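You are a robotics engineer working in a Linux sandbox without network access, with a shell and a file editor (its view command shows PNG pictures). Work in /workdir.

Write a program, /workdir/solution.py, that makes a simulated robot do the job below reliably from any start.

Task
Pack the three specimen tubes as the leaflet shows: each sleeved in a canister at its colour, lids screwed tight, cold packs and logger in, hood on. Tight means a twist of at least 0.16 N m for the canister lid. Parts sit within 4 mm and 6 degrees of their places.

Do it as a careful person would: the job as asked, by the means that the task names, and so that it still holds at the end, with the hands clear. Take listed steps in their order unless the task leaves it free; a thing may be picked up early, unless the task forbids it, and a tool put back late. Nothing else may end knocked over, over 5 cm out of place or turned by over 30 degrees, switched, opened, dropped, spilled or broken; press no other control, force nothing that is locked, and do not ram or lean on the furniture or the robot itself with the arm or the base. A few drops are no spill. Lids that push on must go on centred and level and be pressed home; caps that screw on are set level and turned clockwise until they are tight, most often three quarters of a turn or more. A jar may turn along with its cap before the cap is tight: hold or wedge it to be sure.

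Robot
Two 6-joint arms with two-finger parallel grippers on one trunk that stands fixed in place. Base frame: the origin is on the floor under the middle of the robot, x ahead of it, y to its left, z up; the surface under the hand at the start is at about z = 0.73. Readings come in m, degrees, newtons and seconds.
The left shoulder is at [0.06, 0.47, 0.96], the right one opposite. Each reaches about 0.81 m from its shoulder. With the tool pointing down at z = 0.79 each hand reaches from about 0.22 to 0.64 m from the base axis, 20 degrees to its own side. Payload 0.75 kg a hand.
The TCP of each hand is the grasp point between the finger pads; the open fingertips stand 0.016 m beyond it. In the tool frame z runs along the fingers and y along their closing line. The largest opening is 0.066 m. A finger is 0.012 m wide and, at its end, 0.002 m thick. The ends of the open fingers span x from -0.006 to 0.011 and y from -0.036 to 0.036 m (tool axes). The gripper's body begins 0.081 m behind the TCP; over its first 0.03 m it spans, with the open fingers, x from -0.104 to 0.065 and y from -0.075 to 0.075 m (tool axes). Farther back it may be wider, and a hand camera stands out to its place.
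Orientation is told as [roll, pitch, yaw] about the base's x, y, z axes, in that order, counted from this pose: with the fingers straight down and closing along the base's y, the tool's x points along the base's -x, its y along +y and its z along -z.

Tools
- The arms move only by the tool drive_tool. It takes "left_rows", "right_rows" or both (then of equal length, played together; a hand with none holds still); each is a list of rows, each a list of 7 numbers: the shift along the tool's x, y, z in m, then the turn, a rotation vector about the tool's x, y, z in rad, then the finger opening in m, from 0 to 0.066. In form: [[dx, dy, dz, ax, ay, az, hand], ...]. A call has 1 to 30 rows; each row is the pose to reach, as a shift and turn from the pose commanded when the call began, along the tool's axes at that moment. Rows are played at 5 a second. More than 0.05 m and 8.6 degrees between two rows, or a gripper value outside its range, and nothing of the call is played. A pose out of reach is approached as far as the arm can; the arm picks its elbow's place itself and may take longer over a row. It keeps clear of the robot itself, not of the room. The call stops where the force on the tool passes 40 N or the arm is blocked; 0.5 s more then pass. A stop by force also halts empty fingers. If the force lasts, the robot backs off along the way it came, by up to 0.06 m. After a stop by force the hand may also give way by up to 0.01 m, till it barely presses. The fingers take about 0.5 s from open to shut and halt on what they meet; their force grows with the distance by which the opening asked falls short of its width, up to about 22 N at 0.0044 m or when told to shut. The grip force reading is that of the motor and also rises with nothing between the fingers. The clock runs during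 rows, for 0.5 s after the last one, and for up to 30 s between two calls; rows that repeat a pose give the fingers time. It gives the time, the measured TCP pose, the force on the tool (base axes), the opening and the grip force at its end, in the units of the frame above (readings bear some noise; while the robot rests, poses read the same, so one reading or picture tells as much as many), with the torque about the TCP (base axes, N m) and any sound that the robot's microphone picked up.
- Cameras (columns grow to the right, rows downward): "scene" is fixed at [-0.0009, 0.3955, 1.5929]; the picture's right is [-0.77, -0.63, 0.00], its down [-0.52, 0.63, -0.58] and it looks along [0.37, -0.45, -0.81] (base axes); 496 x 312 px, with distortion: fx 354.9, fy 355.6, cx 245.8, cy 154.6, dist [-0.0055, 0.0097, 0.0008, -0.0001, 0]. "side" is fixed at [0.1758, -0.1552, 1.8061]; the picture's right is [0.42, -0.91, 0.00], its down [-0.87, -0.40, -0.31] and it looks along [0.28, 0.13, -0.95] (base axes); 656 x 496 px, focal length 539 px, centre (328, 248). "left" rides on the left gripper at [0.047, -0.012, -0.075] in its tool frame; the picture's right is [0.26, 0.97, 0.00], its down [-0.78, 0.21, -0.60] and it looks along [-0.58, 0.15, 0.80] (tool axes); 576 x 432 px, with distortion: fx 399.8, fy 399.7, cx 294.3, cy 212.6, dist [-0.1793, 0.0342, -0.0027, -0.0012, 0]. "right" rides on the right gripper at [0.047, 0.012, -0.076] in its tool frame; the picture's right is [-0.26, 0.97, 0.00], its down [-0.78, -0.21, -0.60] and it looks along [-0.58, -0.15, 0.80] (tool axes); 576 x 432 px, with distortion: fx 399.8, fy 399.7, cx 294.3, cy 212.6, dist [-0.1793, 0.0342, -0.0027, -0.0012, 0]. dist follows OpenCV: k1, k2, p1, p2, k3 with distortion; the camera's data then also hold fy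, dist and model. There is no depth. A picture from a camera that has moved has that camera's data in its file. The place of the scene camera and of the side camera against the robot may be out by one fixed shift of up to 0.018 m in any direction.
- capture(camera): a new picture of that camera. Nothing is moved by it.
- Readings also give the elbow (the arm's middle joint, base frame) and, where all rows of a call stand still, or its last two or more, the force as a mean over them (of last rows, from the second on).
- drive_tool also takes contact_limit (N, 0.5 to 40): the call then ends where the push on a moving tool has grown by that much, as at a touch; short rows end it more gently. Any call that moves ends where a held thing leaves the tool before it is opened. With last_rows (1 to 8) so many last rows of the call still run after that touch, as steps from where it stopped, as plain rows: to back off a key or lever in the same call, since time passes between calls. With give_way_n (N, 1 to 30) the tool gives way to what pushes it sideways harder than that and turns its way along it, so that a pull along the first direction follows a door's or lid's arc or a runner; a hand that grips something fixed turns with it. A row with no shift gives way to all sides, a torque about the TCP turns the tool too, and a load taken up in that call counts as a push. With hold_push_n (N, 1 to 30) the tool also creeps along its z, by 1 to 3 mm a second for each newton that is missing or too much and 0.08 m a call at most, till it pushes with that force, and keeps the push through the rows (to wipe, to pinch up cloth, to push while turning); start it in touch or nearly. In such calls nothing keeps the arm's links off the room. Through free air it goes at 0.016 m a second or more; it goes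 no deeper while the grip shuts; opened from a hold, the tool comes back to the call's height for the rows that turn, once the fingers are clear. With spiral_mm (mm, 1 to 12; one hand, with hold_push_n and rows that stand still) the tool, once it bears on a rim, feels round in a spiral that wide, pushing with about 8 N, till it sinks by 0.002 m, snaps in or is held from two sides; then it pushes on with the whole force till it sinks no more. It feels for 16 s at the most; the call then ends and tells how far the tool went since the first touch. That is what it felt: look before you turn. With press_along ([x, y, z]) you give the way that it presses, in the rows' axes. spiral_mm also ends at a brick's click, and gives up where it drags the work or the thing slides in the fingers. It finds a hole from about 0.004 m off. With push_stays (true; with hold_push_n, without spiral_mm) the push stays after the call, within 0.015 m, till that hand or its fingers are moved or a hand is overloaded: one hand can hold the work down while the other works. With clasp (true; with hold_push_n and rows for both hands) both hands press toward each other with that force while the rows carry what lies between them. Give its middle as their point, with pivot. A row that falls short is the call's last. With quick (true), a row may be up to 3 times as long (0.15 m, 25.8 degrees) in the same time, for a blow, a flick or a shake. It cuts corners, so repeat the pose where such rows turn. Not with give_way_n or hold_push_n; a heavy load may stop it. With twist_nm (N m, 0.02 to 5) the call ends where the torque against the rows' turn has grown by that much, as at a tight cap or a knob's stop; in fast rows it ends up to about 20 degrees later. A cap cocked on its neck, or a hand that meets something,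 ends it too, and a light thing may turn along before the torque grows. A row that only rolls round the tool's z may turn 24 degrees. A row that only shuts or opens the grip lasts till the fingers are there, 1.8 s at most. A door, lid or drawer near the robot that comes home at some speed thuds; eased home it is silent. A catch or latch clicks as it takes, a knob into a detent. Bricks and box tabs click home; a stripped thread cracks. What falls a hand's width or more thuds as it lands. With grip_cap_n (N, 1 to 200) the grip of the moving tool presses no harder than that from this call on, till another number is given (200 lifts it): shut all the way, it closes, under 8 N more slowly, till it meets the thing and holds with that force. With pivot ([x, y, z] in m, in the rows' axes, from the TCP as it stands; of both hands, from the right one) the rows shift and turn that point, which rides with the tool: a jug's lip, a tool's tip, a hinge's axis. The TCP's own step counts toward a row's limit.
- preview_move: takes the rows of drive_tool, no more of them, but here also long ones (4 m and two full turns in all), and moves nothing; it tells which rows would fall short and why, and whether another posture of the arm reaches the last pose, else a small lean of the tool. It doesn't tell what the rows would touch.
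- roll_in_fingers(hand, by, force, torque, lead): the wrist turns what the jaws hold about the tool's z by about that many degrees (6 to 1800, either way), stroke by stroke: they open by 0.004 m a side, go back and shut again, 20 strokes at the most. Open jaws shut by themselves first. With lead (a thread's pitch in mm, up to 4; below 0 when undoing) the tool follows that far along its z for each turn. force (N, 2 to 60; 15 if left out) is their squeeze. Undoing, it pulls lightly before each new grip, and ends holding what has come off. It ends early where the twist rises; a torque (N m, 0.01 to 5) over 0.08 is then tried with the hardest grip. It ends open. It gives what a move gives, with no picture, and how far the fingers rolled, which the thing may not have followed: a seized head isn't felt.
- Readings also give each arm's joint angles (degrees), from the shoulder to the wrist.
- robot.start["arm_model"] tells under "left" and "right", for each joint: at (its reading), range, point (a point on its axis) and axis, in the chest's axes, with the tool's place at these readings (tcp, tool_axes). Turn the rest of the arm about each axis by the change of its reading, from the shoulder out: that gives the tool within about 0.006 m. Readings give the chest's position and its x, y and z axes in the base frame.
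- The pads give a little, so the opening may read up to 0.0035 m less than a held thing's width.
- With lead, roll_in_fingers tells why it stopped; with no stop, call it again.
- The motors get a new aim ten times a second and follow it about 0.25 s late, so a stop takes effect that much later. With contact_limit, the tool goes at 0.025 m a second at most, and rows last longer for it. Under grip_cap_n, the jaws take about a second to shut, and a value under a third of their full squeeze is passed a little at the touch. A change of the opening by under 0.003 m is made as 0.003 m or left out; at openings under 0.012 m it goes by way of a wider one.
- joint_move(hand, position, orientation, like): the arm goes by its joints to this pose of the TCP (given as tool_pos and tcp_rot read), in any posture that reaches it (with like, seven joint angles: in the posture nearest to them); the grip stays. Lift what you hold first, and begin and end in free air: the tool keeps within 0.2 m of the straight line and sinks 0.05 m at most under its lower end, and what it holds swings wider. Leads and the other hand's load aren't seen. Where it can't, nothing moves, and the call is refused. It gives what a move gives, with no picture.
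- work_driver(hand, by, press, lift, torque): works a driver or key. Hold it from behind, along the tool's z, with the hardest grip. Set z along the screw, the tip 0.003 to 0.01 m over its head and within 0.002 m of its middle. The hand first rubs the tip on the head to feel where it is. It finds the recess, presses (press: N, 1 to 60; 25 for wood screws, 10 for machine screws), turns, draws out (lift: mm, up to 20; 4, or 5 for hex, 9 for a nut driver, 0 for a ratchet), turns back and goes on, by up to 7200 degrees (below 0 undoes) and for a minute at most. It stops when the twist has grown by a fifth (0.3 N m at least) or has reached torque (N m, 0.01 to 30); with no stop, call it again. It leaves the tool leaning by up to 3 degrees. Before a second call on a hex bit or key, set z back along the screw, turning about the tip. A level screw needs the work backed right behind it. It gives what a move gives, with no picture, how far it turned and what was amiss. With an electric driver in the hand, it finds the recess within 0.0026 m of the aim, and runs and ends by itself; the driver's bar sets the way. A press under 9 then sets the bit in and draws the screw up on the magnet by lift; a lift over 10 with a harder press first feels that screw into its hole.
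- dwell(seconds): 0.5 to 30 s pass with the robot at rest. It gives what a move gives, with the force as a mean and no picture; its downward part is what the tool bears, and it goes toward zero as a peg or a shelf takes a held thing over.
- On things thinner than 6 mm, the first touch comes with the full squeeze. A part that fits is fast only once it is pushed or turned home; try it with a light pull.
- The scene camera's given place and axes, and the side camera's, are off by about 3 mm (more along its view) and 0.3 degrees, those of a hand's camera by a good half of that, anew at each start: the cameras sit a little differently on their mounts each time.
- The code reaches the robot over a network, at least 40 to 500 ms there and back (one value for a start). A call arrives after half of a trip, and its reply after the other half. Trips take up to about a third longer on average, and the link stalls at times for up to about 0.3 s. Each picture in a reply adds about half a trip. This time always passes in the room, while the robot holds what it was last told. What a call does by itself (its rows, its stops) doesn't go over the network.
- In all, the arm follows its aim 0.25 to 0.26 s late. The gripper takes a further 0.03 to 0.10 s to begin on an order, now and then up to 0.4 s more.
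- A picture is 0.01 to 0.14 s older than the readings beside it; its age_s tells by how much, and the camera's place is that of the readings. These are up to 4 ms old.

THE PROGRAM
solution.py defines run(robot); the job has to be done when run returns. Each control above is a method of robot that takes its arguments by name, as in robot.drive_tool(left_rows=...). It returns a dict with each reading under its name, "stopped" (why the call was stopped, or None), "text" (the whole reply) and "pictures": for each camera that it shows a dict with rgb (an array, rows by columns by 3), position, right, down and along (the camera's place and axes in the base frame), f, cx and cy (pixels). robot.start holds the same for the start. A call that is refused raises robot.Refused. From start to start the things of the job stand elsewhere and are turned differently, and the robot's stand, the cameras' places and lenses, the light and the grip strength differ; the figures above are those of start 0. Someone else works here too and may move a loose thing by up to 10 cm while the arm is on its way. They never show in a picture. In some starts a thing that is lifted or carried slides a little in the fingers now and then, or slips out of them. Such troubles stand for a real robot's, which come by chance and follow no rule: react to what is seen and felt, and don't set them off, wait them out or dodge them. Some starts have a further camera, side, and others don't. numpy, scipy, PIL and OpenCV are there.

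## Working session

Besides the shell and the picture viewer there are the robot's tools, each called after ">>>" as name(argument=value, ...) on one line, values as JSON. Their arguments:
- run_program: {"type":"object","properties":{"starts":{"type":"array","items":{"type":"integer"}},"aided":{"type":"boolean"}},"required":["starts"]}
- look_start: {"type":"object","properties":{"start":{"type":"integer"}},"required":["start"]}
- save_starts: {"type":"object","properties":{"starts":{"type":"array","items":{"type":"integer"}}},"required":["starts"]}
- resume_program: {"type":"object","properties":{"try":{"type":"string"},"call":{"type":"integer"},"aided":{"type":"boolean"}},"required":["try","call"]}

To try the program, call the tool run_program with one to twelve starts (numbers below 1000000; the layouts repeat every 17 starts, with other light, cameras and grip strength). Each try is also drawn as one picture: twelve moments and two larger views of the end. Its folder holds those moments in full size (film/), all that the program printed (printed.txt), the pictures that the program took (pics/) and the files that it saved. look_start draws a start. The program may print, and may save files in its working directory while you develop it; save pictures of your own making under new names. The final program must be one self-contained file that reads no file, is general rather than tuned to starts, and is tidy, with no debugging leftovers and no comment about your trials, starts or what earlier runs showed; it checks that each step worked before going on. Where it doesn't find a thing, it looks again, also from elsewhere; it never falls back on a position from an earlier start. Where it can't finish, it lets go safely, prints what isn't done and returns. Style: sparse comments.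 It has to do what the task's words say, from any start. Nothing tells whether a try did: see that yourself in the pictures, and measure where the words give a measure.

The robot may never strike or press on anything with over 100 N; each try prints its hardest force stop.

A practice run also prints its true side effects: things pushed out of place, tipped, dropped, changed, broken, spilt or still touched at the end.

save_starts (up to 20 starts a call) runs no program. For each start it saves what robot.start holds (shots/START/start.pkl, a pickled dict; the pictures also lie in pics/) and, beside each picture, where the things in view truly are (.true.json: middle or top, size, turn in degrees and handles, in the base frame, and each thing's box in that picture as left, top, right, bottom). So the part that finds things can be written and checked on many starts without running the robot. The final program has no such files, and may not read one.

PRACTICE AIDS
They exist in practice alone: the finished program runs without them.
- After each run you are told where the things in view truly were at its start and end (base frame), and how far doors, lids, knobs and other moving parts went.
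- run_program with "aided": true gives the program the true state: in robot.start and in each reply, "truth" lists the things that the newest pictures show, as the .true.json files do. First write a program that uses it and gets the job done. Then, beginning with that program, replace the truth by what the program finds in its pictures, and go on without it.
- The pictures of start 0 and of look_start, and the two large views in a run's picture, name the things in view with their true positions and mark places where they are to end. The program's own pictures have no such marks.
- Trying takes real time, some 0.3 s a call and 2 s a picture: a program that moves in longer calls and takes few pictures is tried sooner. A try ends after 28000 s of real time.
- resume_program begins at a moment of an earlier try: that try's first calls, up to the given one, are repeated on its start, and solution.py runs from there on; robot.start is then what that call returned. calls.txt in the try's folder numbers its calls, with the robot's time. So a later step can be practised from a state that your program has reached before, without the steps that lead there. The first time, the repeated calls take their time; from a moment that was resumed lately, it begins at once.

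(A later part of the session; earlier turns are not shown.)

```bash
cd /workdir && cat src/g_job.py
```

```text
# ---------------------------------------------------------------- looking about and moving

SIDES = (np.array([[-0.22, 0.15], [0.12, 0.49]]), np.array([[-0.25, -0.53], [0.08, -0.05]]))
NEEDED = {LID: 3, CANISTER: 3, SLEEVE: 3, **{kind: 1 for kind in TUBES.values()}, HOOD: 1, PACK: 4, LOGGER: 1}


def from_direction(direction, distance):
    """A taste for views along a direction and from a distance."""
    return lambda views, far, q: 6 * between(views, unit(direction)) ** 2 + ((far - distance) / 0.1) ** 2


def check(stopped):
    if stopped:
        raise Setback(stopped)


class Scout:
    """Moves the arms through free air and finds the parts."""

    def __init__(self, robot):
        world, score = find_bench(Picture(robot.start['pictures']['scene']))
        note('bench', show(world), round(score, 2))  #dev
        self.arms = self.left, self.right = [Arm(robot, name, world) for name in ('left', 'right')]
        self.left.other, self.right.other = self.right, self.left
        self.sight = Sight()
        self.planner = Planner(self.sight, self.arms)
        self.missing, self.misgrips = [], 0

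    def move(self, arm, goal, margin=0.02):
        """Goes to joint angles through free air; the other arm makes way, or leaves a margin free round the goal."""
        if np.isnan(goal).any():
            raise Setback(f'out of the {arm.name} arm\'s reach')
        for to_park in (arm.other, arm, arm.other, None):
            if self.travel(arm, goal, margin):
                return
            if to_park and self.travel(to_park, to_park.home) and to_park is not arm:
                margin = min(margin, 0.02)
        raise Setback(f'no free way for the {arm.name} arm')

    def travel(self, arm, goal, margin=0.02):
        """Goes to joint angles if the way is free."""
        if norm(goal - arm.q) > (0.03 if goal is arm.home else 0):
            arm.regain_track()
            rows = self.planner.route(arm, goal, margin)
            if rows is None:
                return False
            note('move', arm.name, len(rows), goal / DEG)  #dev
            check(arm.play(rows, free=True))
        return True

    def park(self, arm):
        self.move(arm, arm.home)

    def view(self, arm, target, taste):
        q = next(self.planner.vantages(arm, target, taste), None)
        if q is None:
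            raise Setback(f'no view for the {arm.name} hand')
        if not arm.part:
            arm.opening = FULL_OPEN
        self.move(arm, q)
        return self.sight.look(arm)

    def calibrate(self, arm):
        """Looks at the tray with the wrist in several postures."""
        pics = []
        for q4, q5, q6 in ((0, 80, 50), (35, 70, 10), (-25, 60, 100), (0, 100, -10), (20, 90, 80), (-30, 80, 30)):
            wrist = vec(q4 * -arm.side, q5, q6 * -arm.side) * DEG

            def taste(views, far, q):
                return (2 * between(views, -EZ) ** 2 + ((far - 0.28) / 0.1) ** 2
                        + 2 * norm((q[..., 3:] - wrist) * (1, 1.5, 0.8)) ** 2)

            pics.append(self.view(arm, vec(-0.02, 0.03 * arm.side, 0.05), taste))
            note('calibrate', arm.name, pics[-1].sure, round(pics[-1].support, 2), arm.q / DEG)  #dev
            if sum(pic.sure for pic in pics) == 4:
                return [pic for pic in pics if pic.sure]
        raise Setback(f'the {arm.name} camera does not find the tray')

    def scan(self, box, slant=vec(0, 0, 0), arm=None):
        """Pictures from above that between them show all of an area."""
        cells = grid(*(np.linspace(a, b, int((b - a) / 0.03) + 2) for a, b in box.T), [0.04])
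        around = cells[:, None] + grid((-0.025, 0.025), (-0.025, 0.025), [0])
        near = norm(cells[:, None] - cells) < 0.1
        need, pics = np.ones(len(cells)), []
        while len(pics) < 7 and (near @ need).max() > (2.5 if pics else 0):
            k = (near @ need * need).argmax()
            target = np.average(cells, 0, near[k] * need)
            hand = arm or (self.left if target[1] > 0 else self.right)
            pic = self.view(hand, target, from_direction(slant - EZ, 0.35))
            eye = pic.T[:3, 3]
            hidden = trace(pic.screens, eye, unit(around.reshape(-1, 3) - eye))[2].reshape(-1, 4) >= 0
            need[(pic.within(pic.project(around)) & ~hidden).all(1)] = 0
            need[near[k]] *= 0.7
            pics.append(pic)
        return pics

    def lack(self, kind):
        return NEEDED[kind] - sum(part.kind is kind for part in self.sight.parts)

    def hunt(self, kinds, pics, box=ZONE):
        """Adds the parts that are lacking: first those in their racks, then standing ones, then lying ones."""
        for stage, kind in itertools.product(range(3), kinds):
            ups = (None, kind.ups[:1], kind.ups[1:])[stage]
            if self.lack(kind) and ups != ():
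                found = (self.sight.hunt(kind, self.lack(kind), pics, ups, box) if stage else
                         self.sight.hunt_at_home(kind, self.lack(kind), pics))
                for part in found:
                    note('found', kind.name, show(part.T), round(part.merit, 2))  #dev
                    self.sight.turn_about(part, pics)

    def survey(self):
        """Calibrates both arms and finds what there is; returns the colours of the pockets."""
        self.park(self.left)
        of_tray, pics = [], []
        for arm, side in ((self.right, SIDES[1]), (self.left, SIDES[0])):
            of_tray += self.calibrate(arm)
            pics += self.scan(side, arm=arm)
            self.park(arm)
        labels = self.sight.read_labels(of_tray)
        self.hunt(NEEDED, pics)
        self.search(ZONE)
        self.planner.unseen = []
        return labels

    def search(self, box):
        """Looks for lacking parts in an area, then all over the bench and from other directions."""
        for area, slant in ((box, vec(0, 0, 0)), (ZONE, vec(0.3, 0, 0)), (ZONE, vec(-0.1, 0.3, 0))):
            for half in (np.clip(area, (-1, -0.02), (1, 1)), np.clip(area, (-1, -1), (1, 0.02))):
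                lacking = [kind for kind in NEEDED if self.lack(kind)]
                if lacking and np.ptp(half[:, 1]) > 0.04:
                    note('search', [kind.name for kind in lacking], half.ravel())  #dev
                    self.hunt(lacking, self.scan(half, slant), half + [[-0.03], [0.03]])

    def lose(self, part):
        note('lose', part.kind.name, show(part.T))  #dev
        self.sight.parts.remove(part)
        self.missing.append(part)

    def views_of(self, target, slant=vec(0, 0.35, 0)):
        """Close pictures of a place from two directions."""
        arm = self.left if target[1] > 0 else self.right
        return [self.view(arm, target, from_direction(vec(0.15, 0, -1) + way, 0.25)) for way in (-slant, slant)]

    def inspect(self, part):
        """Makes sure of how a part lies from close by, and from both ends if it is on its side."""
        kind, pics = part.kind, []
        for _ in range(2):
            axis = part.T[:3, 2]
            pics += self.views_of(part.at, axis * (1, 1, 0)) if abs(axis[2]) < 0.7 else self.views_of(part.at)
            self.sight.parts.remove(part)
            part = self.sight.reconsider(part, pics)
            note('inspect', kind.name, part and (show(part.T), round(part.merit, 2)))  #dev
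            if not part:
                return
            self.sight.turn_about(part, pics)
            if (kind not in (SLEEVE, LID) or part.faith > 0.5) and abs(axis @ part.T[:3, 2]) > 0.8:
                break
        part.vague = False

    def find_again(self):
        """Looks for the lost parts: below where they were last, round about, and then everywhere."""
        while self.missing:
            lost = self.missing[0]
            box = np.clip(lost.at[:2] + [[-0.12], [0.12]], *ZONE)
            self.planner.unseen = [Body(slab(*(box.T / MM), 0, 100, SLATE))]
            try:
                if self.lack(lost.kind):
                    pics = self.views_of(np.r_[lost.at[:2], min(lost.at[2], ground(lost.at) + 0.03)])
                    self.sight.hunt_below(lost, pics)
                    self.search(box)
            finally:
                self.planner.unseen = []
            self.missing.pop(0)


# ---------------------------------------------------------------- handling the parts

SQUEEZE = {SLEEVE: 10}
ELBOW_ROOM = 0.09
SLIPS = ((0, 7), (10, 0), (-10, 0), (0, 14), (20, 4), (-20, 4), (0, 21), (33, 4), (-33, 4))
SEATED = covariance((1, 1, 3), 1.5)
NUDGED = covariance((0.8, 0.8, 0.2), (0.15, 0.15, 0.4))
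SLEEVE_SEAT, TUBE_SEAT, LID_SET, LID_TIGHT = 28, 34, 81.8, 76.5
THREAD_TURN, TWIST, LID_OPENING = 720 * DEG, 0.25, 0.062


def held_doubt(tool, part):
    """How a part may sit in the fingers: it slides along the pads and pivots between them."""
    R = tool[:3, :3]
    J = np.hstack([np.vstack([R, 0 * R]), twists(R.T, tool[:3, 3], part.at)])
    return J @ covariance((2.5, 1.2, 2.5), (1.2, 4, 1.5)) @ J.T


def held_fit(sight, part, pics, tool, beliefs):
    """Fits a held part from where it is believed to be, and from where it may have slid or swung to."""
    starts = beliefs + [shifted(turned(beliefs[-1], tool[:3, 3], rot(tool[:3, 1] * pivot * DEG)), -slide * MM * EZ)
                        for pivot, slide in SLIPS]
    return sight.best_fit(part, pics, starts, held_doubt(tool, part), 0.04 if len(pics) > 1 else 0.15)


def seat(place, kind, floor, R=EYE):
    return pose(vec(*place, floor) * MM + kind.half * EZ, R)


class Handler(Scout):
    """Picks parts up, passes them on and puts them in."""

    def grasp(self, arm, part, way):
        """Shuts the fingers and checks that the part is between them."""
        arm.set_fingers(0, SQUEEZE.get(part.kind, 200))
        note('grasp', part.kind.name, round(arm.width / MM, 1))  #dev
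        if not -0.005 < arm.width - way.width < 0.003:
            arm.set_fingers(way.opening)
            return False
        tool = arm.tool()
        part.T = shifted(part.T, tool[:3, 1] * (tool[:3, 1] @ (tool[:3, 3] - part.at)))
        arm.take(part)
        return True

    def measure(self, arm, pics):
        """Finds from pictures how the part sits in the hand; returns how far its foot was from where it was thought."""
        part, tool = arm.part, arm.tool()
        before = part.T
        beliefs = [before] if arm.hold is arm.first_hold else [before, tool @ arm.first_hold]
        merit = held_fit(self.sight, part, pics, tool, beliefs)
        note('measure', part.kind.name, len(pics), round(merit, 2), part.seen, mmdeg(gap(part.T, before)), show(part.T))  #dev
        if merit < (0.2 if len(pics) > 1 else 0.45):
            part.T = before
        flipped = merit > 0.35 and self.sight.turn_about(part, pics)
        arm.take(part)
        if flipped:
            arm.first_hold = arm.hold
            raise Setback(f'the {part.kind.name} is the other way round')
        if merit < (0.28 if len(pics) > 1 else 0.19) and part.seen > 60 and part.kind is not HOOD and self.misgrips < 2:
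            self.misgrips += 1
            self.set_down(arm)
            raise Setback(f'the {part.kind.name} did not sit in the fingers as it should')
        return norm(apply(part.T - before, -part.kind.half * EZ))

    def straddle(self, arm, part, T):
        """Comes down round a part as wide as the fingers open: one goes first and pushes it clear of the other.

        The one that is nearer to the table's edge leads if it can.
        """
        found = []
        for outward in (T[:3, 1], -T[:3, 1]):
            tip = apply(T, FINGERTIP) + FULL_OPEN / 2 * outward
            rolled = shifted(turned(T, tip, rot(unit(np.cross(EZ, outward)) * 8.5 * DEG)), 0.001 * EZ)
            poses = [shifted(rolled, d) for d in (0.004 * outward + 0.016 * EZ, 0.004 * outward, -0.0015 * outward)]
            poses += [shifted(T, d) for d in (-0.004 * outward, -0.004 * (outward + EZ))]
            if arm.reaches(poses):
                room = clearance(*arm.spheres(arm.solve(np.array(poses[:3])), FULL_OPEN),
                                 [p for p in self.sight.parts if p is not part] + RACKS, 0.006).min()
                found.append((over((0.006 - room) / 0.002) + np.clip(tip[0] / MM - TABLE_FRONT, 0, 100) / 20, poses))
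        note('straddle', [round(float(f[0]), 1) for f in found])  #dev
        if not found:
            raise Setback(f'no room for the {arm.name} hand at the {part.kind.name}')
        check(arm.trail(min(found, key=lambda f: f[0])[1], 0.005))
        return arm.miss(T, FINGERTIP)[2] > -0.002

    def pick(self, part, way):
        arm, planned = way.arm, part.T
        arm.opening = way.opening
        back = self.planner.way_back(arm, way.T @ way.grip, way.opening, part)
        self.move(arm, arm.solve(back), ELBOW_ROOM)
        pic = self.sight.look(arm)
        merit = self.sight.merit(part, [pic], covariance((3, 3, 1), (1, 1, 4)))
        note('pick', part.kind.name, arm.name, round(merit, 2), part.seen, mmdeg(gap(part.T, planned)), show(part.T), 'tilt', round(between((way.T @ way.grip)[:3, 2], -EZ) / DEG))  #dev
        if merit < 0.25:
            part.T = planned
            self.lose(part)
            raise Setback(f'the {part.kind.name} is no longer where it was')
        for other in self.sight.gone(pic):
            self.lose(other)
        if self.missing:
            raise Setback('something has been moved')
        T = part.T @ inv(planned) @ way.T @ way.grip
        if way.width < FULL_OPEN - 0.003:
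            check(arm.glide(T, 0.01, free=True))
            around = True
        else:
            around = self.straddle(arm, part, T)
        note('at grip', mmdeg(gap(arm.tool(), T)), arm.force)  #dev
        if not (around and self.grasp(arm, part, way)):
            self.lose(part)
            arm.glide(back)
            raise Setback(f'missed the {part.kind.name}')
        check(arm.glide(shifted(arm.tool(), (way.goal.depth + HOVER) * EZ), 0.01))
        self.measure(arm, [self.sight.look(arm)])

    def hand_over(self, part, way):
        giver, taker = way.arm.other, way.arm
        self.move(giver, giver.solve(way.T @ inv(giver.hold)), 0.04)
        taker.opening = way.opening
        self.move(taker, taker.solve(backed(part.T @ way.grip, 0.06)), 0.004)
        self.measure(giver, [self.sight.look(taker), self.sight.look(giver)])
        back = taker.tool()
        check(taker.glide(part.T @ way.grip, 0.008, free=True))
        if not self.grasp(taker, part, way):
            taker.glide(back)
            raise Setback(f'missed the {part.kind.name} in the other hand')
        giver.give_up()
        giver.set_fingers(giver.width + 0.014)
        start = giver.tool()
        for length in (0.06, 0.075, 0.09):
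            check(giver.glide(backed(start, length)))
            room = clearance(apply(giver.tool(), finger_points(giver.width)), 0.0, [part])
            note('  gave', round(room / MM), giver.force)  #dev
            if room > 0.006:
                break
        self.measure(taker, [self.sight.look(taker), self.sight.look(giver)])
< truncated lines 314-333 >
...           """The tool's pose with the part so high above its seat."""
            shift = (height - way.rise) * goal.way_out(way.T) + goal.drift(kind) + aside
            return shifted(way.T, shift) @ inv(arm.hold)

        def sinks(height, aside=0):
            stopped = arm.glide(tool_at(height, aside), 0.005)
            short = arm.miss(tool_at(height, aside), apply(arm.hold, -kind.half * EZ))
            note('  down to', round(height / MM), 'miss', short / MM, arm.force, stopped)  #dev
            if stopped and 'left the tool' in stopped:
                raise Setback(stopped)
            return not stopped and short[2] > -0.006

        def enters(aside):
            check(arm.settle(tool_at(goal.snug + 0.006, aside), apply(arm.hold, -kind.half * EZ)))
            return sinks(max(way.rise, goal.snug - 0.013), aside)

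        hover, watched = goal.depth + HOVER, False
        if goal.inside:
            self.move(arm, arm.solve(tool_at(hover)), 0.03)
            postures = [arm.q, arm.solve(tool_at(way.rise)), arm.solve(backed(tool_at(way.rise), 0.04))]
            watched = self.post_watcher(arm, goal.mouth(kind) + 0.015 * EZ, postures)
        if not watched:
            self.move(arm, arm.solve(tool_at(hover)), ELBOW_ROOM)
        eyes = [arm, arm.other] if watched else [arm]
        note('put', kind.name, arm.name, len(eyes), show(way.T), 'rise', round(way.rise / MM), 'tilt', round(between(tool_at(0)[:3, 2], -EZ) / DEG))  #dev
        for attempt in range(3):
            for _ in range(3):
                pics = [self.sight.look(eye) for eye in eyes]
                if goal.inside in self.sight.parts:
                    self.sight.follow(goal.inside, pics, NUDGED)
                    note('  inside', show(goal.inside.T))  #dev
                if self.measure(arm, pics) < 0.003:
                    break
                check(arm.glide(tool_at(hover), free=True))
            around = 0.0018 * rz((np.arange(4) * 90 + 45 * attempt) * DEG)[:, :, 0]
            if any(enters(aside) for aside in [0, *around[:4 * attempt]]):
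                if way.rise >= goal.snug - 0.013 or sinks(way.rise):
                    break
            check(arm.glide(tool_at(hover)))
            arm.regain_track()
        else:
            raise Setback(f'the {kind.name} does not go in')
        part.goal = goal
        self.let_go(arm, way.opening)
        self.locate(part, [self.sight.look(eye) for eye in eyes], way.rise)

    def let_go(self, arm, opening):
        part = arm.part
        arm.set_fingers(opening)
        arm.give_up()
        check(arm.glide(self.planner.way_back(arm, arm.tool(), opening, part, shy=True)))

    def locate(self, part, pics, highest):
        """Finds a part that was left at its goal, or up to some height above it."""
        left, seated = part.T, part.goal.seated(part)
        starts = [shifted(seated, height * EZ) for height in np.arange(0, highest + 0.012, 0.007)] + [left]
        merit = self.sight.best_fit(part, pics, starts, SEATED)
        note('left', part.kind.name, round(merit, 2), part.seen, mmdeg(gap(part.T, seated)))  #dev
        if merit < 0.4 or not part.goal.holds(part):
            merit = self.sight.best_fit(part, pics + self.views_of(part.at), starts, SEATED)
            note('left again', part.kind.name, round(merit, 2), part.seen, mmdeg(gap(part.T, seated)))  #dev
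        if merit < 0.27:
            part.T = left
            self.lose(part)
            raise Setback(f'the {part.kind.name} is not where it was left')

    def press(self, part):
        """Pushes a part that stands proud of its seat down with the shut fingertips."""
        top, travel = apply(part.T, part.kind.half * np.sign(part.T[2, 2]) * EZ), part.goal.offset(part)[1]
        arm, arm.opening, (above, down) = self.planner.poke(part, [top + 0.03 * EZ, top - travel * EZ])
        self.move(arm, arm.solve(above), ELBOW_ROOM)
        arm.glide(shifted(down, -0.005 * EZ), 0.006)
        note('press', part.kind.name, round(travel / MM), arm.miss(down, FINGERTIP) / MM, arm.force)  #dev
        check(arm.glide(above))
        self.locate(part, self.views_of(part.at), travel)

    def shove(self, part, shift):
        """Slides a lying part with a fingertip."""
        way = unit(shift)
        face = part.at - np.abs(way @ part.T[:3, :3]) @ part.shape.hi * way + 0.002 * EZ
        face[2] = max(face[2], ground(face - 0.006 * way) + 0.005)
        points = [face - 0.022 * way + 0.03 * EZ, face - 0.022 * way, face + shift - 0.006 * way]
        arm, arm.opening, (above, start, _) = self.planner.poke(part, points, (0, 1, -1))
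        fingers = apply(shifted(start, np.arange(30)[:, None] * MM * way), finger_points(arm.opening))
        end = shifted(start, shift + np.argmax(clearance(fingers, 0.0, [part]) < 0.5 * MM) * MM * way)
        note('shove', shift / MM, arm.name, arm.opening, show(start), mmdeg(gap(end, start)))  #dev
        self.move(arm, arm.solve(above), ELBOW_ROOM)
        self.lose(part)
        check(arm.trail([start, end, shifted(end, -0.006 * way), shifted(end, 0.035 * EZ - 0.006 * way)], 0.006))

    def recover(self):
        """After a setback: notes what has left the fingers, and lifts the hands clear."""
        for arm in self.arms:
            part = arm.part
            if part:
                arm.set_fingers(0, SQUEEZE.get(part.kind, 200))
                if arm.width < 0.008:
                    arm.give_up()
                    self.lose(part)
            if arm.adrift:
                T = self.planner.raised(arm, arm.q, 0.05)
                if T is not None:
                    arm.glide(T)

    def persist(self, action, *args, tries=8):
        """Repeats an action until it gives a result; gives up after so many setbacks."""
        for _ in range(4 * tries):
            try:
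                self.find_again()
                result = action(*args)
                if result:
                    return result
            except Setback as setback:
                note('SETBACK', setback)  #dev
                tries -= 1
                self.recover()
                if not tries:
                    raise
        raise Setback('no progress')

    def bring(self, kind, goal, rank=lambda part: abs(part.at[1]), tries=8):
        """Takes a loose part of a kind to a goal, and returns it once it sits there."""
        barred, pressed, shoved, chosen = [], [], [], []

        def advance():
            loose = sorted((p for p in self.sight.parts if p.kind is kind and not p.placed),
                           key=lambda p: (not p.holder, norm((p.at - goal.T[:3, 3])[:2]) > 0.06, p not in chosen, rank(p)))
            if not loose:
                self.search(ZONE)
                raise Setback(f'no {kind.name} is to be seen')
            part = loose[0]
            if not part.holder:
                for vague in (p for p in loose if p.vague):
                    return self.inspect(vague)
                beside, above, _ = goal.offset(part)
                if goal.holds(part):
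                    part.goal, part.placed = goal, True
                    return part
                if beside < 0.008 and 0 < above < goal.snug - 0.004 and not kind.stands and len(pressed) < 2:
                    part.goal = goal
                    pressed.append(part)
                    return self.press(part)
                shift = self.planner.slide_for(part)
                if shift is not None and len(shoved) <= len(barred) + 1:
                    shoved.append(part)
                    return self.shove(part, shift)
            for part in loose[:1] if part.holder else loose:
                plan = self.planner.plan(part, goal, barred)
                if plan.take:
                    chosen[:] = [part]
                    return self.carry_out(part, plan, barred)
            self.planner.slack += 0.0015
            if part.holder and self.planner.slack > 0.002:
                self.set_down(part.holder)
            raise Setback(f'no {kind.name} can be brought')

        self.planner.slack, self.misgrips = 0.0, 0
        return self.persist(advance, tries=tries)

    def carry_out(self, part, plan, barred):
        """Does the next stage of a plan; a grip that fails is added to barred."""
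        note('plan', part.kind.name, round(plan.cost, 1), 'held' * bool(part.holder), 'meet' if plan.meet else 'goal' if plan.leave.goal.inside else 'spot')  #dev
        try:
            if not part.holder:
                self.pick(part, plan.take)
            elif plan.meet:
                self.hand_over(part, plan.meet)
            else:
                self.put(part, plan.leave)
        except Setback:
            barred.append(plan.take)
            raise

    def set_down(self, arm):
        """Lowers what a hand holds onto the freest place that it reaches, whichever way up it is, and lets go."""
        part = arm.part
        T = self.planner.lay_down(arm)
        self.move(arm, arm.solve(shifted(T, 0.03 * EZ)), ELBOW_ROOM)
        arm.glide(T, 0.006)
        self.let_go(arm, min(arm.width + 0.014, FULL_OPEN))
        self.lose(part)


# ---------------------------------------------------------------- the job

class Packer(Handler):
    def twist(self, arm, path, limit):
        """Plays a stroke in short calls; returns why it ended early, or None."""
        for rows in np.array_split(path, len(path) // 8 + 1):
            stopped = arm.play(rows, slight=0.5 * DEG, twist_nm=limit)
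            if stopped or abs(arm.moment[2]) > limit + 0.1:
                return stopped or 'the torque is high'
        return None

    def turn(self, lid, angle):
        """Turns a lid clockwise by an angle, or back if that is negative; returns the turn and if it met resistance."""
        arm, tools = self.planner.stroke(lid)
        tools = tools[:int(abs(angle) / STROKE_STEP) + 2][::1 if angle > 0 else -1]
        arm.opening = LID_OPENING
        self.park(arm.other)
        self.move(arm, arm.solve(shifted(tools[0], STROKE_LIFT * EZ)))
        planned = lid.at
        self.sight.follow(lid, [self.sight.look(arm)], SEATED)
        tools = shifted(tools, (lid.at - planned) * (1, 1, 0))
        forth, back = arm.solve(shifted(tools[1:], -0.004 * np.sign(angle) * EZ)), arm.solve(tools[-2::-1])
        if np.isnan(forth + back).any():
            raise Setback('the lid is out of reach')
        check(arm.settle(tools[0]))
        done, stopped = 0.0, None
        while not stopped and done < abs(angle):
            if done:
                check(arm.play(back))
            arm.set_fingers(0)
            start = arm.tool()
            gripped = abs(arm.width - 0.051) < 0.005
            stopped = self.twist(arm, forth, TWIST if angle > 0 else 2 * TWIST) if gripped else 'missed the lid'
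            done += max(abs(gap(arm.tool(), start)[5]), DEG)
            note('stroke', arm.name, 'tilt', round(between(start[:3, 2], -EZ) / DEG), round(done / DEG), round(arm.width / MM, 1), mmdeg(gap(arm.tool(), start))[:3], arm.moment, (stopped or '')[:60])  #dev
            arm.set_fingers(LID_OPENING)
        check(arm.glide(shifted(arm.tool(), STROKE_LIFT * EZ)))
        self.sight.best_fit(lid, [self.sight.look(arm)], [shifted(lid.T, -k * MM * EZ) for k in (0, 3, 6)], SEATED, 0)
        note('lid', show(lid.T))  #dev
        if stopped and 'torque' not in stopped:
            raise Setback(stopped)
        return done, bool(stopped)

    def close(self, canister):
        """Sets a lid on a canister and screws it down until it withstands the twist from a fresh grip."""
        goal = Goal(seat(canister.at[:2] / MM, LID, LID_SET), 0.042, 0.0, canister, snug=0.009)
        for _ in range(3):
            lid, total, firm = self.bring(LID, goal), 0.0, False
            while total < 1.6 * THREAD_TURN:
                angle = 30 * DEG if firm else max(THREAD_TURN - total, 0) + 90 * DEG
                done, firm = self.persist(self.turn, lid, angle, tries=3)
                total += done
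                if firm and done < 25 * DEG:
                    if total > 0.85 * THREAD_TURN or lid.at[2] - LID.half < (LID_TIGHT + 1.5) * MM:
                        return
                    break
            self.persist(self.turn, lid, -min(total, THREAD_TURN) - 60 * DEG, tries=3)
            lid.placed = False
            self.persist(self.take_off, lid)
        raise Setback('the lid does not screw down')

    def take_off(self, lid):
        plan = self.planner.plan(lid, lid.goal)
        if not plan.take:
            raise Setback('the lid cannot be taken off')
        self.pick(lid, plan.take)
        return True

    def steps(self):
        """Does the steps of the leaflet; yields the name of each before it is begun."""
        yield 'finding the parts'
        labels, tray = self.persist(self.survey, tries=3), self.sight.tray
        pockets = list(zip(POCKETS, labels))[::-1]
        yield 'canisters in the pockets'
        canisters = [self.bring(CANISTER, Goal(seat(place, CANISTER, TRAY_FLOOR), 0.035, 0.012, tray))
                     for place, _ in pockets]
        yield 'sleeves in the canisters'
        sleeves = [self.bring(SLEEVE, Goal(seat(c.at[:2] / MM, SLEEVE, SLEEVE_SEAT), 0.063, 0.02, c)) for c in canisters]
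        yield 'tubes in the sleeves'
        for sleeve, (_, colour) in zip(sleeves, pockets):
            self.bring(TUBES[colour], Goal(seat(sleeve.at[:2] / MM, TUBES[colour], TUBE_SEAT), 0.07, 0.02, sleeve))
        yield 'lids screwed tight'
        for canister in canisters:
            self.close(canister)
        yield 'cold packs in'
        for place in sorted(SLOTS, key=lambda p: (-p[1], -p[0])):
            self.bring(PACK, Goal(seat(place, PACK, TRAY_FLOOR, ACROSS), 0.035, 0.024, tray, lean=True),
                       lambda part: abs(part.T[2, 2]) > 0.5)
        yield 'logger in'
        self.bring(LOGGER, Goal(seat(LOGGER_SLOT, LOGGER, TRAY_FLOOR, ACROSS), 0.035, 0.02, tray))
        yield 'hood on'
        self.bring(HOOD, Goal(seat((0, 0), HOOD, LEDGE, ACROSS.T), 0.09, 0.0, tray, snug=0.015))

    def withdraw(self, arm):
        if arm.part:
            self.set_down(arm)
        self.missing = []
        self.park(arm)
        return True


STEPS = ['finding the parts', 'canisters in the pockets', 'sleeves in the canisters', 'tubes in the sleeves',
         'lids screwed tight', 'cold packs in', 'logger in', 'hood on']


def run(robot):
    packer, step = Packer(robot), STEPS[0]
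    try:
        for step in packer.steps():
            note('STEP', step)  #dev
        print('Packed: all steps are done.')
    except Setback as setback:
        print(f'Stopped ({setback}). Not done: {", ".join(STEPS[STEPS.index(step):])}.')
    packer.missing = []
    for arm in packer.arms:
        try:
            packer.persist(packer.withdraw, arm, tries=2)
        except Setback as setback:
            print(f'The {arm.name} arm stays where it is: {setback}.')
```

```bash
cd /workdir && cat src/c_model.py && cat ru.py && cat x8.py && cat build.py
```

```text
# ---------------------------------------------------------------- the bench, its parts and the gripper

MAT_TOP, RACK_FLOOR, TRAY_FLOOR, LEDGE, TRAY_TOP = 8, 12, 24, 44, 59
MAT_X, MAT_Y = (-195, 138.6), (-426, 430)
TABLE_FRONT, TABLE_LEFT = -255, 500
POCKETS = [(0, 78), (0, 0), (0, -78)]
SLOTS = [(57, 63), (57, -63), (-57, 63), (-57, -63)]
LOGGER_SLOT, LABEL_X = (-57, 0), -35
TUBE_HOLES = [(105, 210), (105, 290), (105, 370)]
RACK_SLOTS = [(x, y) for x in (-153, -97) for y in (-227, -343)]
STAND = (-155, -60)
COLOURS = {'red': (240, 35, 40), 'yellow': (250, 220, 55), 'green': (22, 190, 65)}
WHITE, SLATE, GREY = (235, 228, 222), (40, 45, 62), (130, 128, 130)


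def tray_shape(labels):
    holes = []
    for lx, ly, (x, y) in ([(47.1, 47.1, p) for p in POCKETS] + [(19.5, 84.4, p) for p in SLOTS]
                           + [(17.3, 27.4, LOGGER_SLOT)]):
        holes += [Solid(rect(lx, ly, x, y), TRAY_FLOOR, TRAY_TOP - 1.99, (125, 122, 125), (35, 38, 48), edges='lb'),
                  Solid(rect(lx, ly, x, y), TRAY_TOP - 2, TRAY_TOP + 0.01, WHITE, GREY, rect(lx + 4, ly + 4, x, y), '')]
    return Shape([Solid(rect(186, 260.2), MAT_TOP, LEDGE, WHITE, (55, 65, 75), edges='lw'),
                  Solid(rect(152.2, 226.5), LEDGE - 0.1, TRAY_TOP - 2, WHITE, (60, 62, 70), edges='lb'),
                  Solid(rect(152.2, 226.5), TRAY_TOP - 2, TRAY_TOP, WHITE, GREY, rect(148.2, 222.5), '')]
                 + [Solid(rect(11.3, 33.4, LABEL_X, y), TRAY_TOP - 1, TRAY_TOP + 0.1, COLOURS[name], edges='l')
                    for name, (_, y) in zip(labels, POCKETS)], holes)


def slab(xs, ys, z0, z1, top, wall=None, edges='l'):
    return Shape([Solid(rect(np.ptp(xs), np.ptp(ys), np.mean(xs), np.mean(ys)), z0, z1, top, wall, edges=edges)])


def rack(lx, ly, x, y, top):
    return Body(Shape([Solid(rect(lx, ly, x, y), MAT_TOP, top, SLATE, (18, 20, 28))]), slop=0.8 * MM)


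MAT = Body(slab(MAT_X, MAT_Y, 0, MAT_TOP, (110, 150, 130), (110, 150, 130)), slop=2 * MM)
TABLE = Body(slab((TABLE_FRONT, 700), (-1500, TABLE_LEFT), -30, 0, (190, 182, 182)), slop=4 * MM)
RACKS = [rack(33.5, 199, 105.4, 290.5, 36.7), rack(92, 220, -125, -285.3, 22.8), rack(35.5, 47.4, *STAND, 23.2)]
PEDESTAL = Shape([Solid(rect(520, 960, -140), -360, -113, SLATE), Solid(circle(212), -114, -65, SLATE)])
LEAFLET = Body(slab((0, 40), (-300, 300), 0, 340, WHITE), pose((0.15, 0, 0), ry(22 * DEG)))


class Kind:
    """A sort of part: its shape, its turns about z that look alike, the axes that may point up and its grips."""

    def __init__(self, name, shape, turns, ups, grips, mass, stands=False):
        self.name, self.shape, self.mass, self.stands = name, shape, mass, stands
        self.detour = 2.5
        self.round = turns > 4
        self.turns = pose(R=rz(np.arange(turns) * 2 * math.pi / turns))
        self.ups, self.half = ups, shape.hi[2]
        self.grips, self.widths, self.costs = map(np.array, zip(*grips))
        fine = clearance(apply(self.grips, PALM), 0.0, [Body(shape)]) > 3 * MM
        self.grips, self.widths, self.costs = self.grips[fine], self.widths[fine], self.costs[fine]
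        rings = [(s.low, s.high) for s in shape.solids]
        self.skin = np.vstack([(a + t * (b - a))[::4 if len(a) > 16 else 1] for a, b in rings for t in (0, 0.5, 1)])
        if not self.round:
            self.skin = np.vstack([self.skin] + [box_points(s.middle - s.half, s.middle + s.half, 0.03)
                                                 for s in shape.solids[:1]])

    def height(self, T):
        """How far the origin lies above the lowest point."""
        return -(self.shape.corners @ T[2, :3]).min()


def box_points(lo, hi, step):
    pts = grid(*(np.linspace(a, b, int((b - a) / step) + 2) for a, b in zip(lo, hi)))
    return pts[(np.isclose(pts, lo) | np.isclose(pts, hi)).any(1)]


def grips(frame, width, points, leans=range(-105, 106, 7), shorts=(0, 5, 9), cost=0.0):
    """Tool poses that close along the y of frame on points (x, y, z, cost), leaning off its z."""
    return [(pose(vec(*p[:3]) * MM, frame @ ry(lean * DEG) @ DOWN) @ pose(vec(-2, 0, -4 - short) * MM),
             width * MM, cost + p[3] + 0.02 * short ** 2) for p in points for lean in leans for short in shorts]


def on_axis(*heights):
    return [(0, 0, z, cost) for z, cost in heights]


FINGER_Z = vec(16, 12, 7, 1, -6, -14, -22, -31, -40, -50, -60, -70)
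FINGER = np.vstack([np.c_[np.interp(FINGER_Z, (-60, 16), x), np.interp(FINGER_Z, (-70, 16), y), FINGER_Z]
                    for x in ((-35, -6), (-5, 2.5), (25, 11)) for y in ((0, 0), (42, 3))]) * MM
FINGERTIP = vec(2.5, 0, 16) * MM
BLOCKS = [((-38, -75, -115), (20, 75, -73)), ((-104, -22, -125), (-38, 22, -77)), ((20, -28, -105), (62, 28, -75))]
PALM = np.vstack([box_points(vec(*lo) * MM, vec(*hi) * MM, 0.024) for lo, hi in BLOCKS])
PALM = PALM[PALM[:, 2] > -0.106]


def finger_points(opening):
    half = FINGER + (0, opening / 2, 0)
    return np.vstack([half, half * (1, -1, 1)])


@functools.lru_cache(100)
def gripper_shape(opening, grow=0.0):
    """Fingers in slices, and the blocks behind them."""
    def cut(z, side):
        x = [np.interp(z, (-60, 16), ends) for ends in ((-35 - grow, -6 - grow), (25 + grow, 11 + grow))]
        y = np.interp(z, (-70, 16), (42, 3))
        return rect(x[1] - x[0], y + grow, np.mean(x), side * (opening / MM + y + grow) / 2)
    levels = (-70, 16 + grow) if grow else (-70, -50, -34, -20, -8, 4, 16)
    fingers = [Solid(cut(a, side), a, b, SLATE, high=cut(b, side))
               for a, b in zip(levels, levels[1:]) for side in (1, -1)]
    blocks = [slab((lo[0], hi[0]), (lo[1], hi[1]), lo[2], hi[2], SLATE).solids[0] for lo, hi in BLOCKS]
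    return Shape(fingers + blocks + [Solid(rect(70, 70), -230, -110, SLATE)])


IVORY, FOAM, ORANGE, BLUE = (225, 215, 200), (165, 168, 185), (250, 120, 50), (45, 140, 245)
CHARCOAL, INK, NAVY = (45, 48, 62), (12, 16, 27), (35, 85, 240)
CANISTER = Kind(
    'canister',
    Shape([Solid(rect(46, 46, cut=3.4), -33, 18.6, IVORY, (120, 125, 115)),
           Solid(circle(44), 18, 33, IVORY, (150, 150, 140), edges='lw')],
          [Solid(circle(37.1), -30, 33.1, (100, 100, 100), (55, 57, 62), edges='l')]),
    4, (EZ, EY, -EZ), grips(EYE, 46, on_axis((16, 0.3), (11, 0), (0, 0), (-12, 0.2))), 0.04, True)
SLEEVE = Kind(
    'sleeve',
    Shape([Solid(circle(35.3), -36, 38, FOAM, (65, 75, 90), edges='lw'),
           Solid(circle(32), -38, -36, FOAM, (65, 75, 90), circle(35.3), 'b')],
          [Solid(circle(18), -35, 38.1, (15, 15, 22), (15, 15, 22), edges='l')]),
    24, (EZ, EY, -EZ), grips(EYE, 35.3, on_axis((33, 0.6), (28, 0.2), (20, 0), (5, 0), (-12, 0.2))), 0.01, True)
TUBES = {name: Kind(
    name + ' tube',
    Shape([Solid(circle(16.5), -42, -13, (150, 135, 95), (115, 105, 80), edges='w'),
           Solid(circle(13), -44, -42, (150, 135, 95), (115, 105, 80), circle(16.5), 'b'),
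           Solid(circle(16.5), -13, 30, (170, 170, 175), (135, 140, 155), edges='w'),
           Solid(circle(17.1), 29, 44, colour, vec(*colour) * 0.6)]),
    24, (EZ, EY), grips(EYE, 17, on_axis((38, 0.2), (33, 0), (20, 0), (0, 0), (-20, 0.2))), 0.015)
    for name, colour in COLOURS.items()}
LID = Kind(
    'lid',
    Shape([Solid(circle(51.7), -25, 25, ORANGE, (160, 55, 15))],
          [Solid(circle(45), -25.1, 22, (110, 40, 12), (70, 22, 8), edges='b')]),
    24, (EZ, EY, -EZ), grips(EYE, 52, on_axis((17, 0.3), (10, 0), (0, 0), (-10, 0.2))), 0.03, True)
PACK = Kind(
    'cold pack',
    Shape([Solid(rect(83, 18, cut=3.3), -30, 30, BLUE, (8, 50, 130), edges='blw'),
           Solid(rect(83, 18, cut=3.3), 30, 33, BLUE, (30, 120, 230), rect(77, 12, cut=1.6), 'l'),
           Solid(rect(77, 12, cut=1.6), -33, -30, BLUE, (8, 50, 130), rect(83, 18, cut=3.3), 'b'),
           Solid(rect(56, 18.1), 14, 24, (130, 185, 245), (35, 70, 140), edges='')]),
    2, (EZ, EY, EX, -EZ),
    grips(EYE, 18, [(x, 0, z, (x / 30) ** 2 + c) for x in (0, -15, 15, -28, 28) for z, c in ((24, 0.3), (16, 0))]
          + [(x, 0, 25, 3.0) for x in (-36, 36)], range(-91, 92, 7), (0, 6))
    + [grip for a in (90, -90) for grip in grips(rx(a * DEG), 66, [(0, 0, 0, 0)], (-14, -7, 0, 7, 14), (14,), -3.0)],
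    0.08)
LOGGER = Kind(
    'logger',
    Shape([Solid(rect(26, 16, cut=2), -32, 32, CHARCOAL, INK),
           Solid(rect(26, 16, cut=2), 32, 34, CHARCOAL, INK, rect(22, 12, cut=0.9), ''),
           Solid(rect(22, 12, cut=0.9), -34, -32, CHARCOAL, INK, rect(26, 16, cut=2), 'b'),
           Solid(rect(20, 0.1, 0, -8), 17, 29, (150, 175, 160), (55, 80, 85)),
           Solid(rect(7, 1, 0, -8), 6.5, 13.5, (30, 160, 70), (12, 70, 40), edges='')]),
    1, (EZ, EY, -EY, EX, -EX),
    [grip for k in range(4) for grip in grips(rz(k * 90 * DEG), 26 if k % 2 else 16,
                                              on_axis((29, 0.4), (24, 0.1), (10, 0), (-10, 0.2)))], 0.03)
HOOD = Kind(
    'hood',
    Shape([Solid(rect(259.6, 185, cut=2), -63, 37.1, (245, 240, 235), (65, 75, 85)),
           Solid(rect(79.5, 19.6, cut=2), 37, 61, NAVY, (5, 20, 110), edges='bw'),
           Solid(rect(79.5, 19.6, cut=2), 61, 63, NAVY, (25, 70, 220), rect(75.5, 15.6, cut=1), 'b')]),
    1, (EZ,),
    [grip for k in (0, 2) for grip in grips(rz(k * 90 * DEG), 20, [(x, 0, 54, (x / 10) ** 2) for x in (0, -8, 8)],
                                            range(-63, 64, 3), (0, 3))], 0.25)


HOMES = {PACK: RACK_SLOTS, LOGGER: [STAND], **{kind: TUBE_HOLES for kind in TUBES.values()}}
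ACROSS = rz(-90 * DEG)


class Part(Body):
    """goal is where it is meant to go, placed whether it sits there, and vague whether it needs a closer look.

    faith is the evidence that it is not the other way round.
    """

    def __init__(self, kind, T):
        super().__init__(kind.shape, T, 0.35 * MM)
        self.kind = kind
        self.holder, self.goal, self.placed = None, None, False
        self.merit, self.seen, self.vague, self.faith = 0.0, 0, False, 0.0
import sys,types,pickle,time,build,os
M=types.ModuleType('M'); sys.modules['M']=M; exec(build.source(),M.__dict__); globals().update({k:v for k,v in M.__dict__.items() if not k.startswith('__')})
exec(os.environ.get("P",""),M.__dict__)
KINDS={k.name:k for k in NEEDED}
def sight(c):
    S=Sight(); S.tray.shape=c['tray']
    for n,T,pl in c['parts']: p=Part(KINDS[n],T); p.placed=pl; S.parts.append(p)
    return S
def cases(*runs): return [c for r in runs for c in pickle.load(open('runs/%s/cases.pkl'%r,'rb'))]
if __name__=='__main__':
  for c in cases(*sys.argv[3:]):
    if c['tag']!=sys.argv[1] or not any(w in c['kinds'][0] for w in sys.argv[2].split(',')): continue
    S=sight(c); k=KINDS[c['kinds'][0]]; t=time.time(); NOTES.clear()
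    box=c['at'] if c['tag']=='scan' else c['at'][:2,3]+[[-.12],[.12]]
    f=S.hunt_tumbled(k,c['pics'],box)
    known=[p.at for p in S.parts if p not in f]
    print('==',c['run'],c['i'],k.name,len(c['pics']),'%.0fs'%(time.time()-t),[(show(p.T),round(float(p.merit),2)) for p in f],'TRUE',[(t[1].tolist(),t[2],t[3]) for t in c['truth'] if min(norm(t[1]*MM-a) for a in known)>.01][-1:])
    if os.environ.get('N'): print('\n'.join(NOTES).replace('np.float64',''))
_pick = Handler.pick
DROPPED = []
def pick(self, part, way):
    _pick(self, part, way)
    name = part.kind.name.split()[-1]
    if name not in DROPPED:
        DROPPED.append(name)
        arm = way.arm
        rng = np.random.default_rng(int(abs(arm.q).sum() * 1e6))
        h = rng.uniform(0.0, 0.03 if part.kind is HOOD else 0.06)
        T = self.planner.raised(arm, arm.q, h + 0.001)
        if T is not None: arm.glide(T)
        note('INJECT', part.kind.name, show(part.T))
        arm.set_fingers(min(arm.width + 0.008, FULL_OPEN)); arm.set_fingers(arm.opening)
        T = self.planner.raised(arm, arm.q, 0.03)
        if T is not None: arm.glide(T)
        arm.lose_track()
        raise Setback('injected: the held thing left the tool')
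Handler.pick = pick
def steps(self):
    yield 'finding the parts'
    labels, tray = self.persist(self.survey, tries=3), self.sight.tray
    def attempt(*a, **k):
        try: return self.bring(*a, tries=5, **k)
        except Setback as e:
            note('FAILED', a[0].name, e); print('FAILED', a[0].name, e)
            for arm in self.arms:
                try: self.persist(self.withdraw, arm, tries=2)
                except Setback as e: print('stuck', e); raise
    yield 'canisters in the pockets'
    c = attempt(CANISTER, Goal(seat(POCKETS[1], CANISTER, TRAY_FLOOR), 0.035, 0.012, tray))
    s = c and attempt(SLEEVE, Goal(seat(c.at[:2] / MM, SLEEVE, SLEEVE_SEAT), 0.063, 0.02, c), lambda p: p.T[2, 2] > 0.9)
    t = s and attempt(TUBES[labels[1]], Goal(seat(s.at[:2] / MM, TUBES[labels[1]], TUBE_SEAT), 0.07, 0.02, s))
    c and attempt(LID, Goal(seat(c.at[:2] / MM, LID, LID_SET), 0.042, 0.0, c, snug=0.009), lambda p: p.T[2, 2] > 0.9)
    attempt(PACK, Goal(seat((-57, -63), PACK, TRAY_FLOOR, ACROSS), 0.035, 0.024, tray, lean=True), lambda part: abs(part.at[1]))
    attempt(LOGGER, Goal(seat(LOGGER_SLOT, LOGGER, TRAY_FLOOR, ACROSS), 0.035, 0.02, tray))
    attempt(HOOD, Goal(seat((0, 0), HOOD, LEDGE, ACROSS.T), 0.09, 0.0, tray, snug=0.015))
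Packer.steps = steps
import glob,sys,re
def source(dev=True,extra=None):
    s=''.join(open(f).read() for f in sorted(glob.glob('/workdir/src/[a-y]_*.py')))
    if dev: s+='\n\n'+open('/workdir/src/z_dev.py').read()+('\n'+open(extra).read() if extra else '')
    else: s=''.join(l for l in s.splitlines(True) if not l.rstrip().endswith('#dev'))
    return s
if __name__=='__main__':
    a=sys.argv[1:]; s=source(a[:1]!=['final'],a[0] if a and a[0]!='final' else None); compile(s,'solution.py','exec'); open('/workdir/solution.py','w').write(s); print(len(s.splitlines()),'lines')
```

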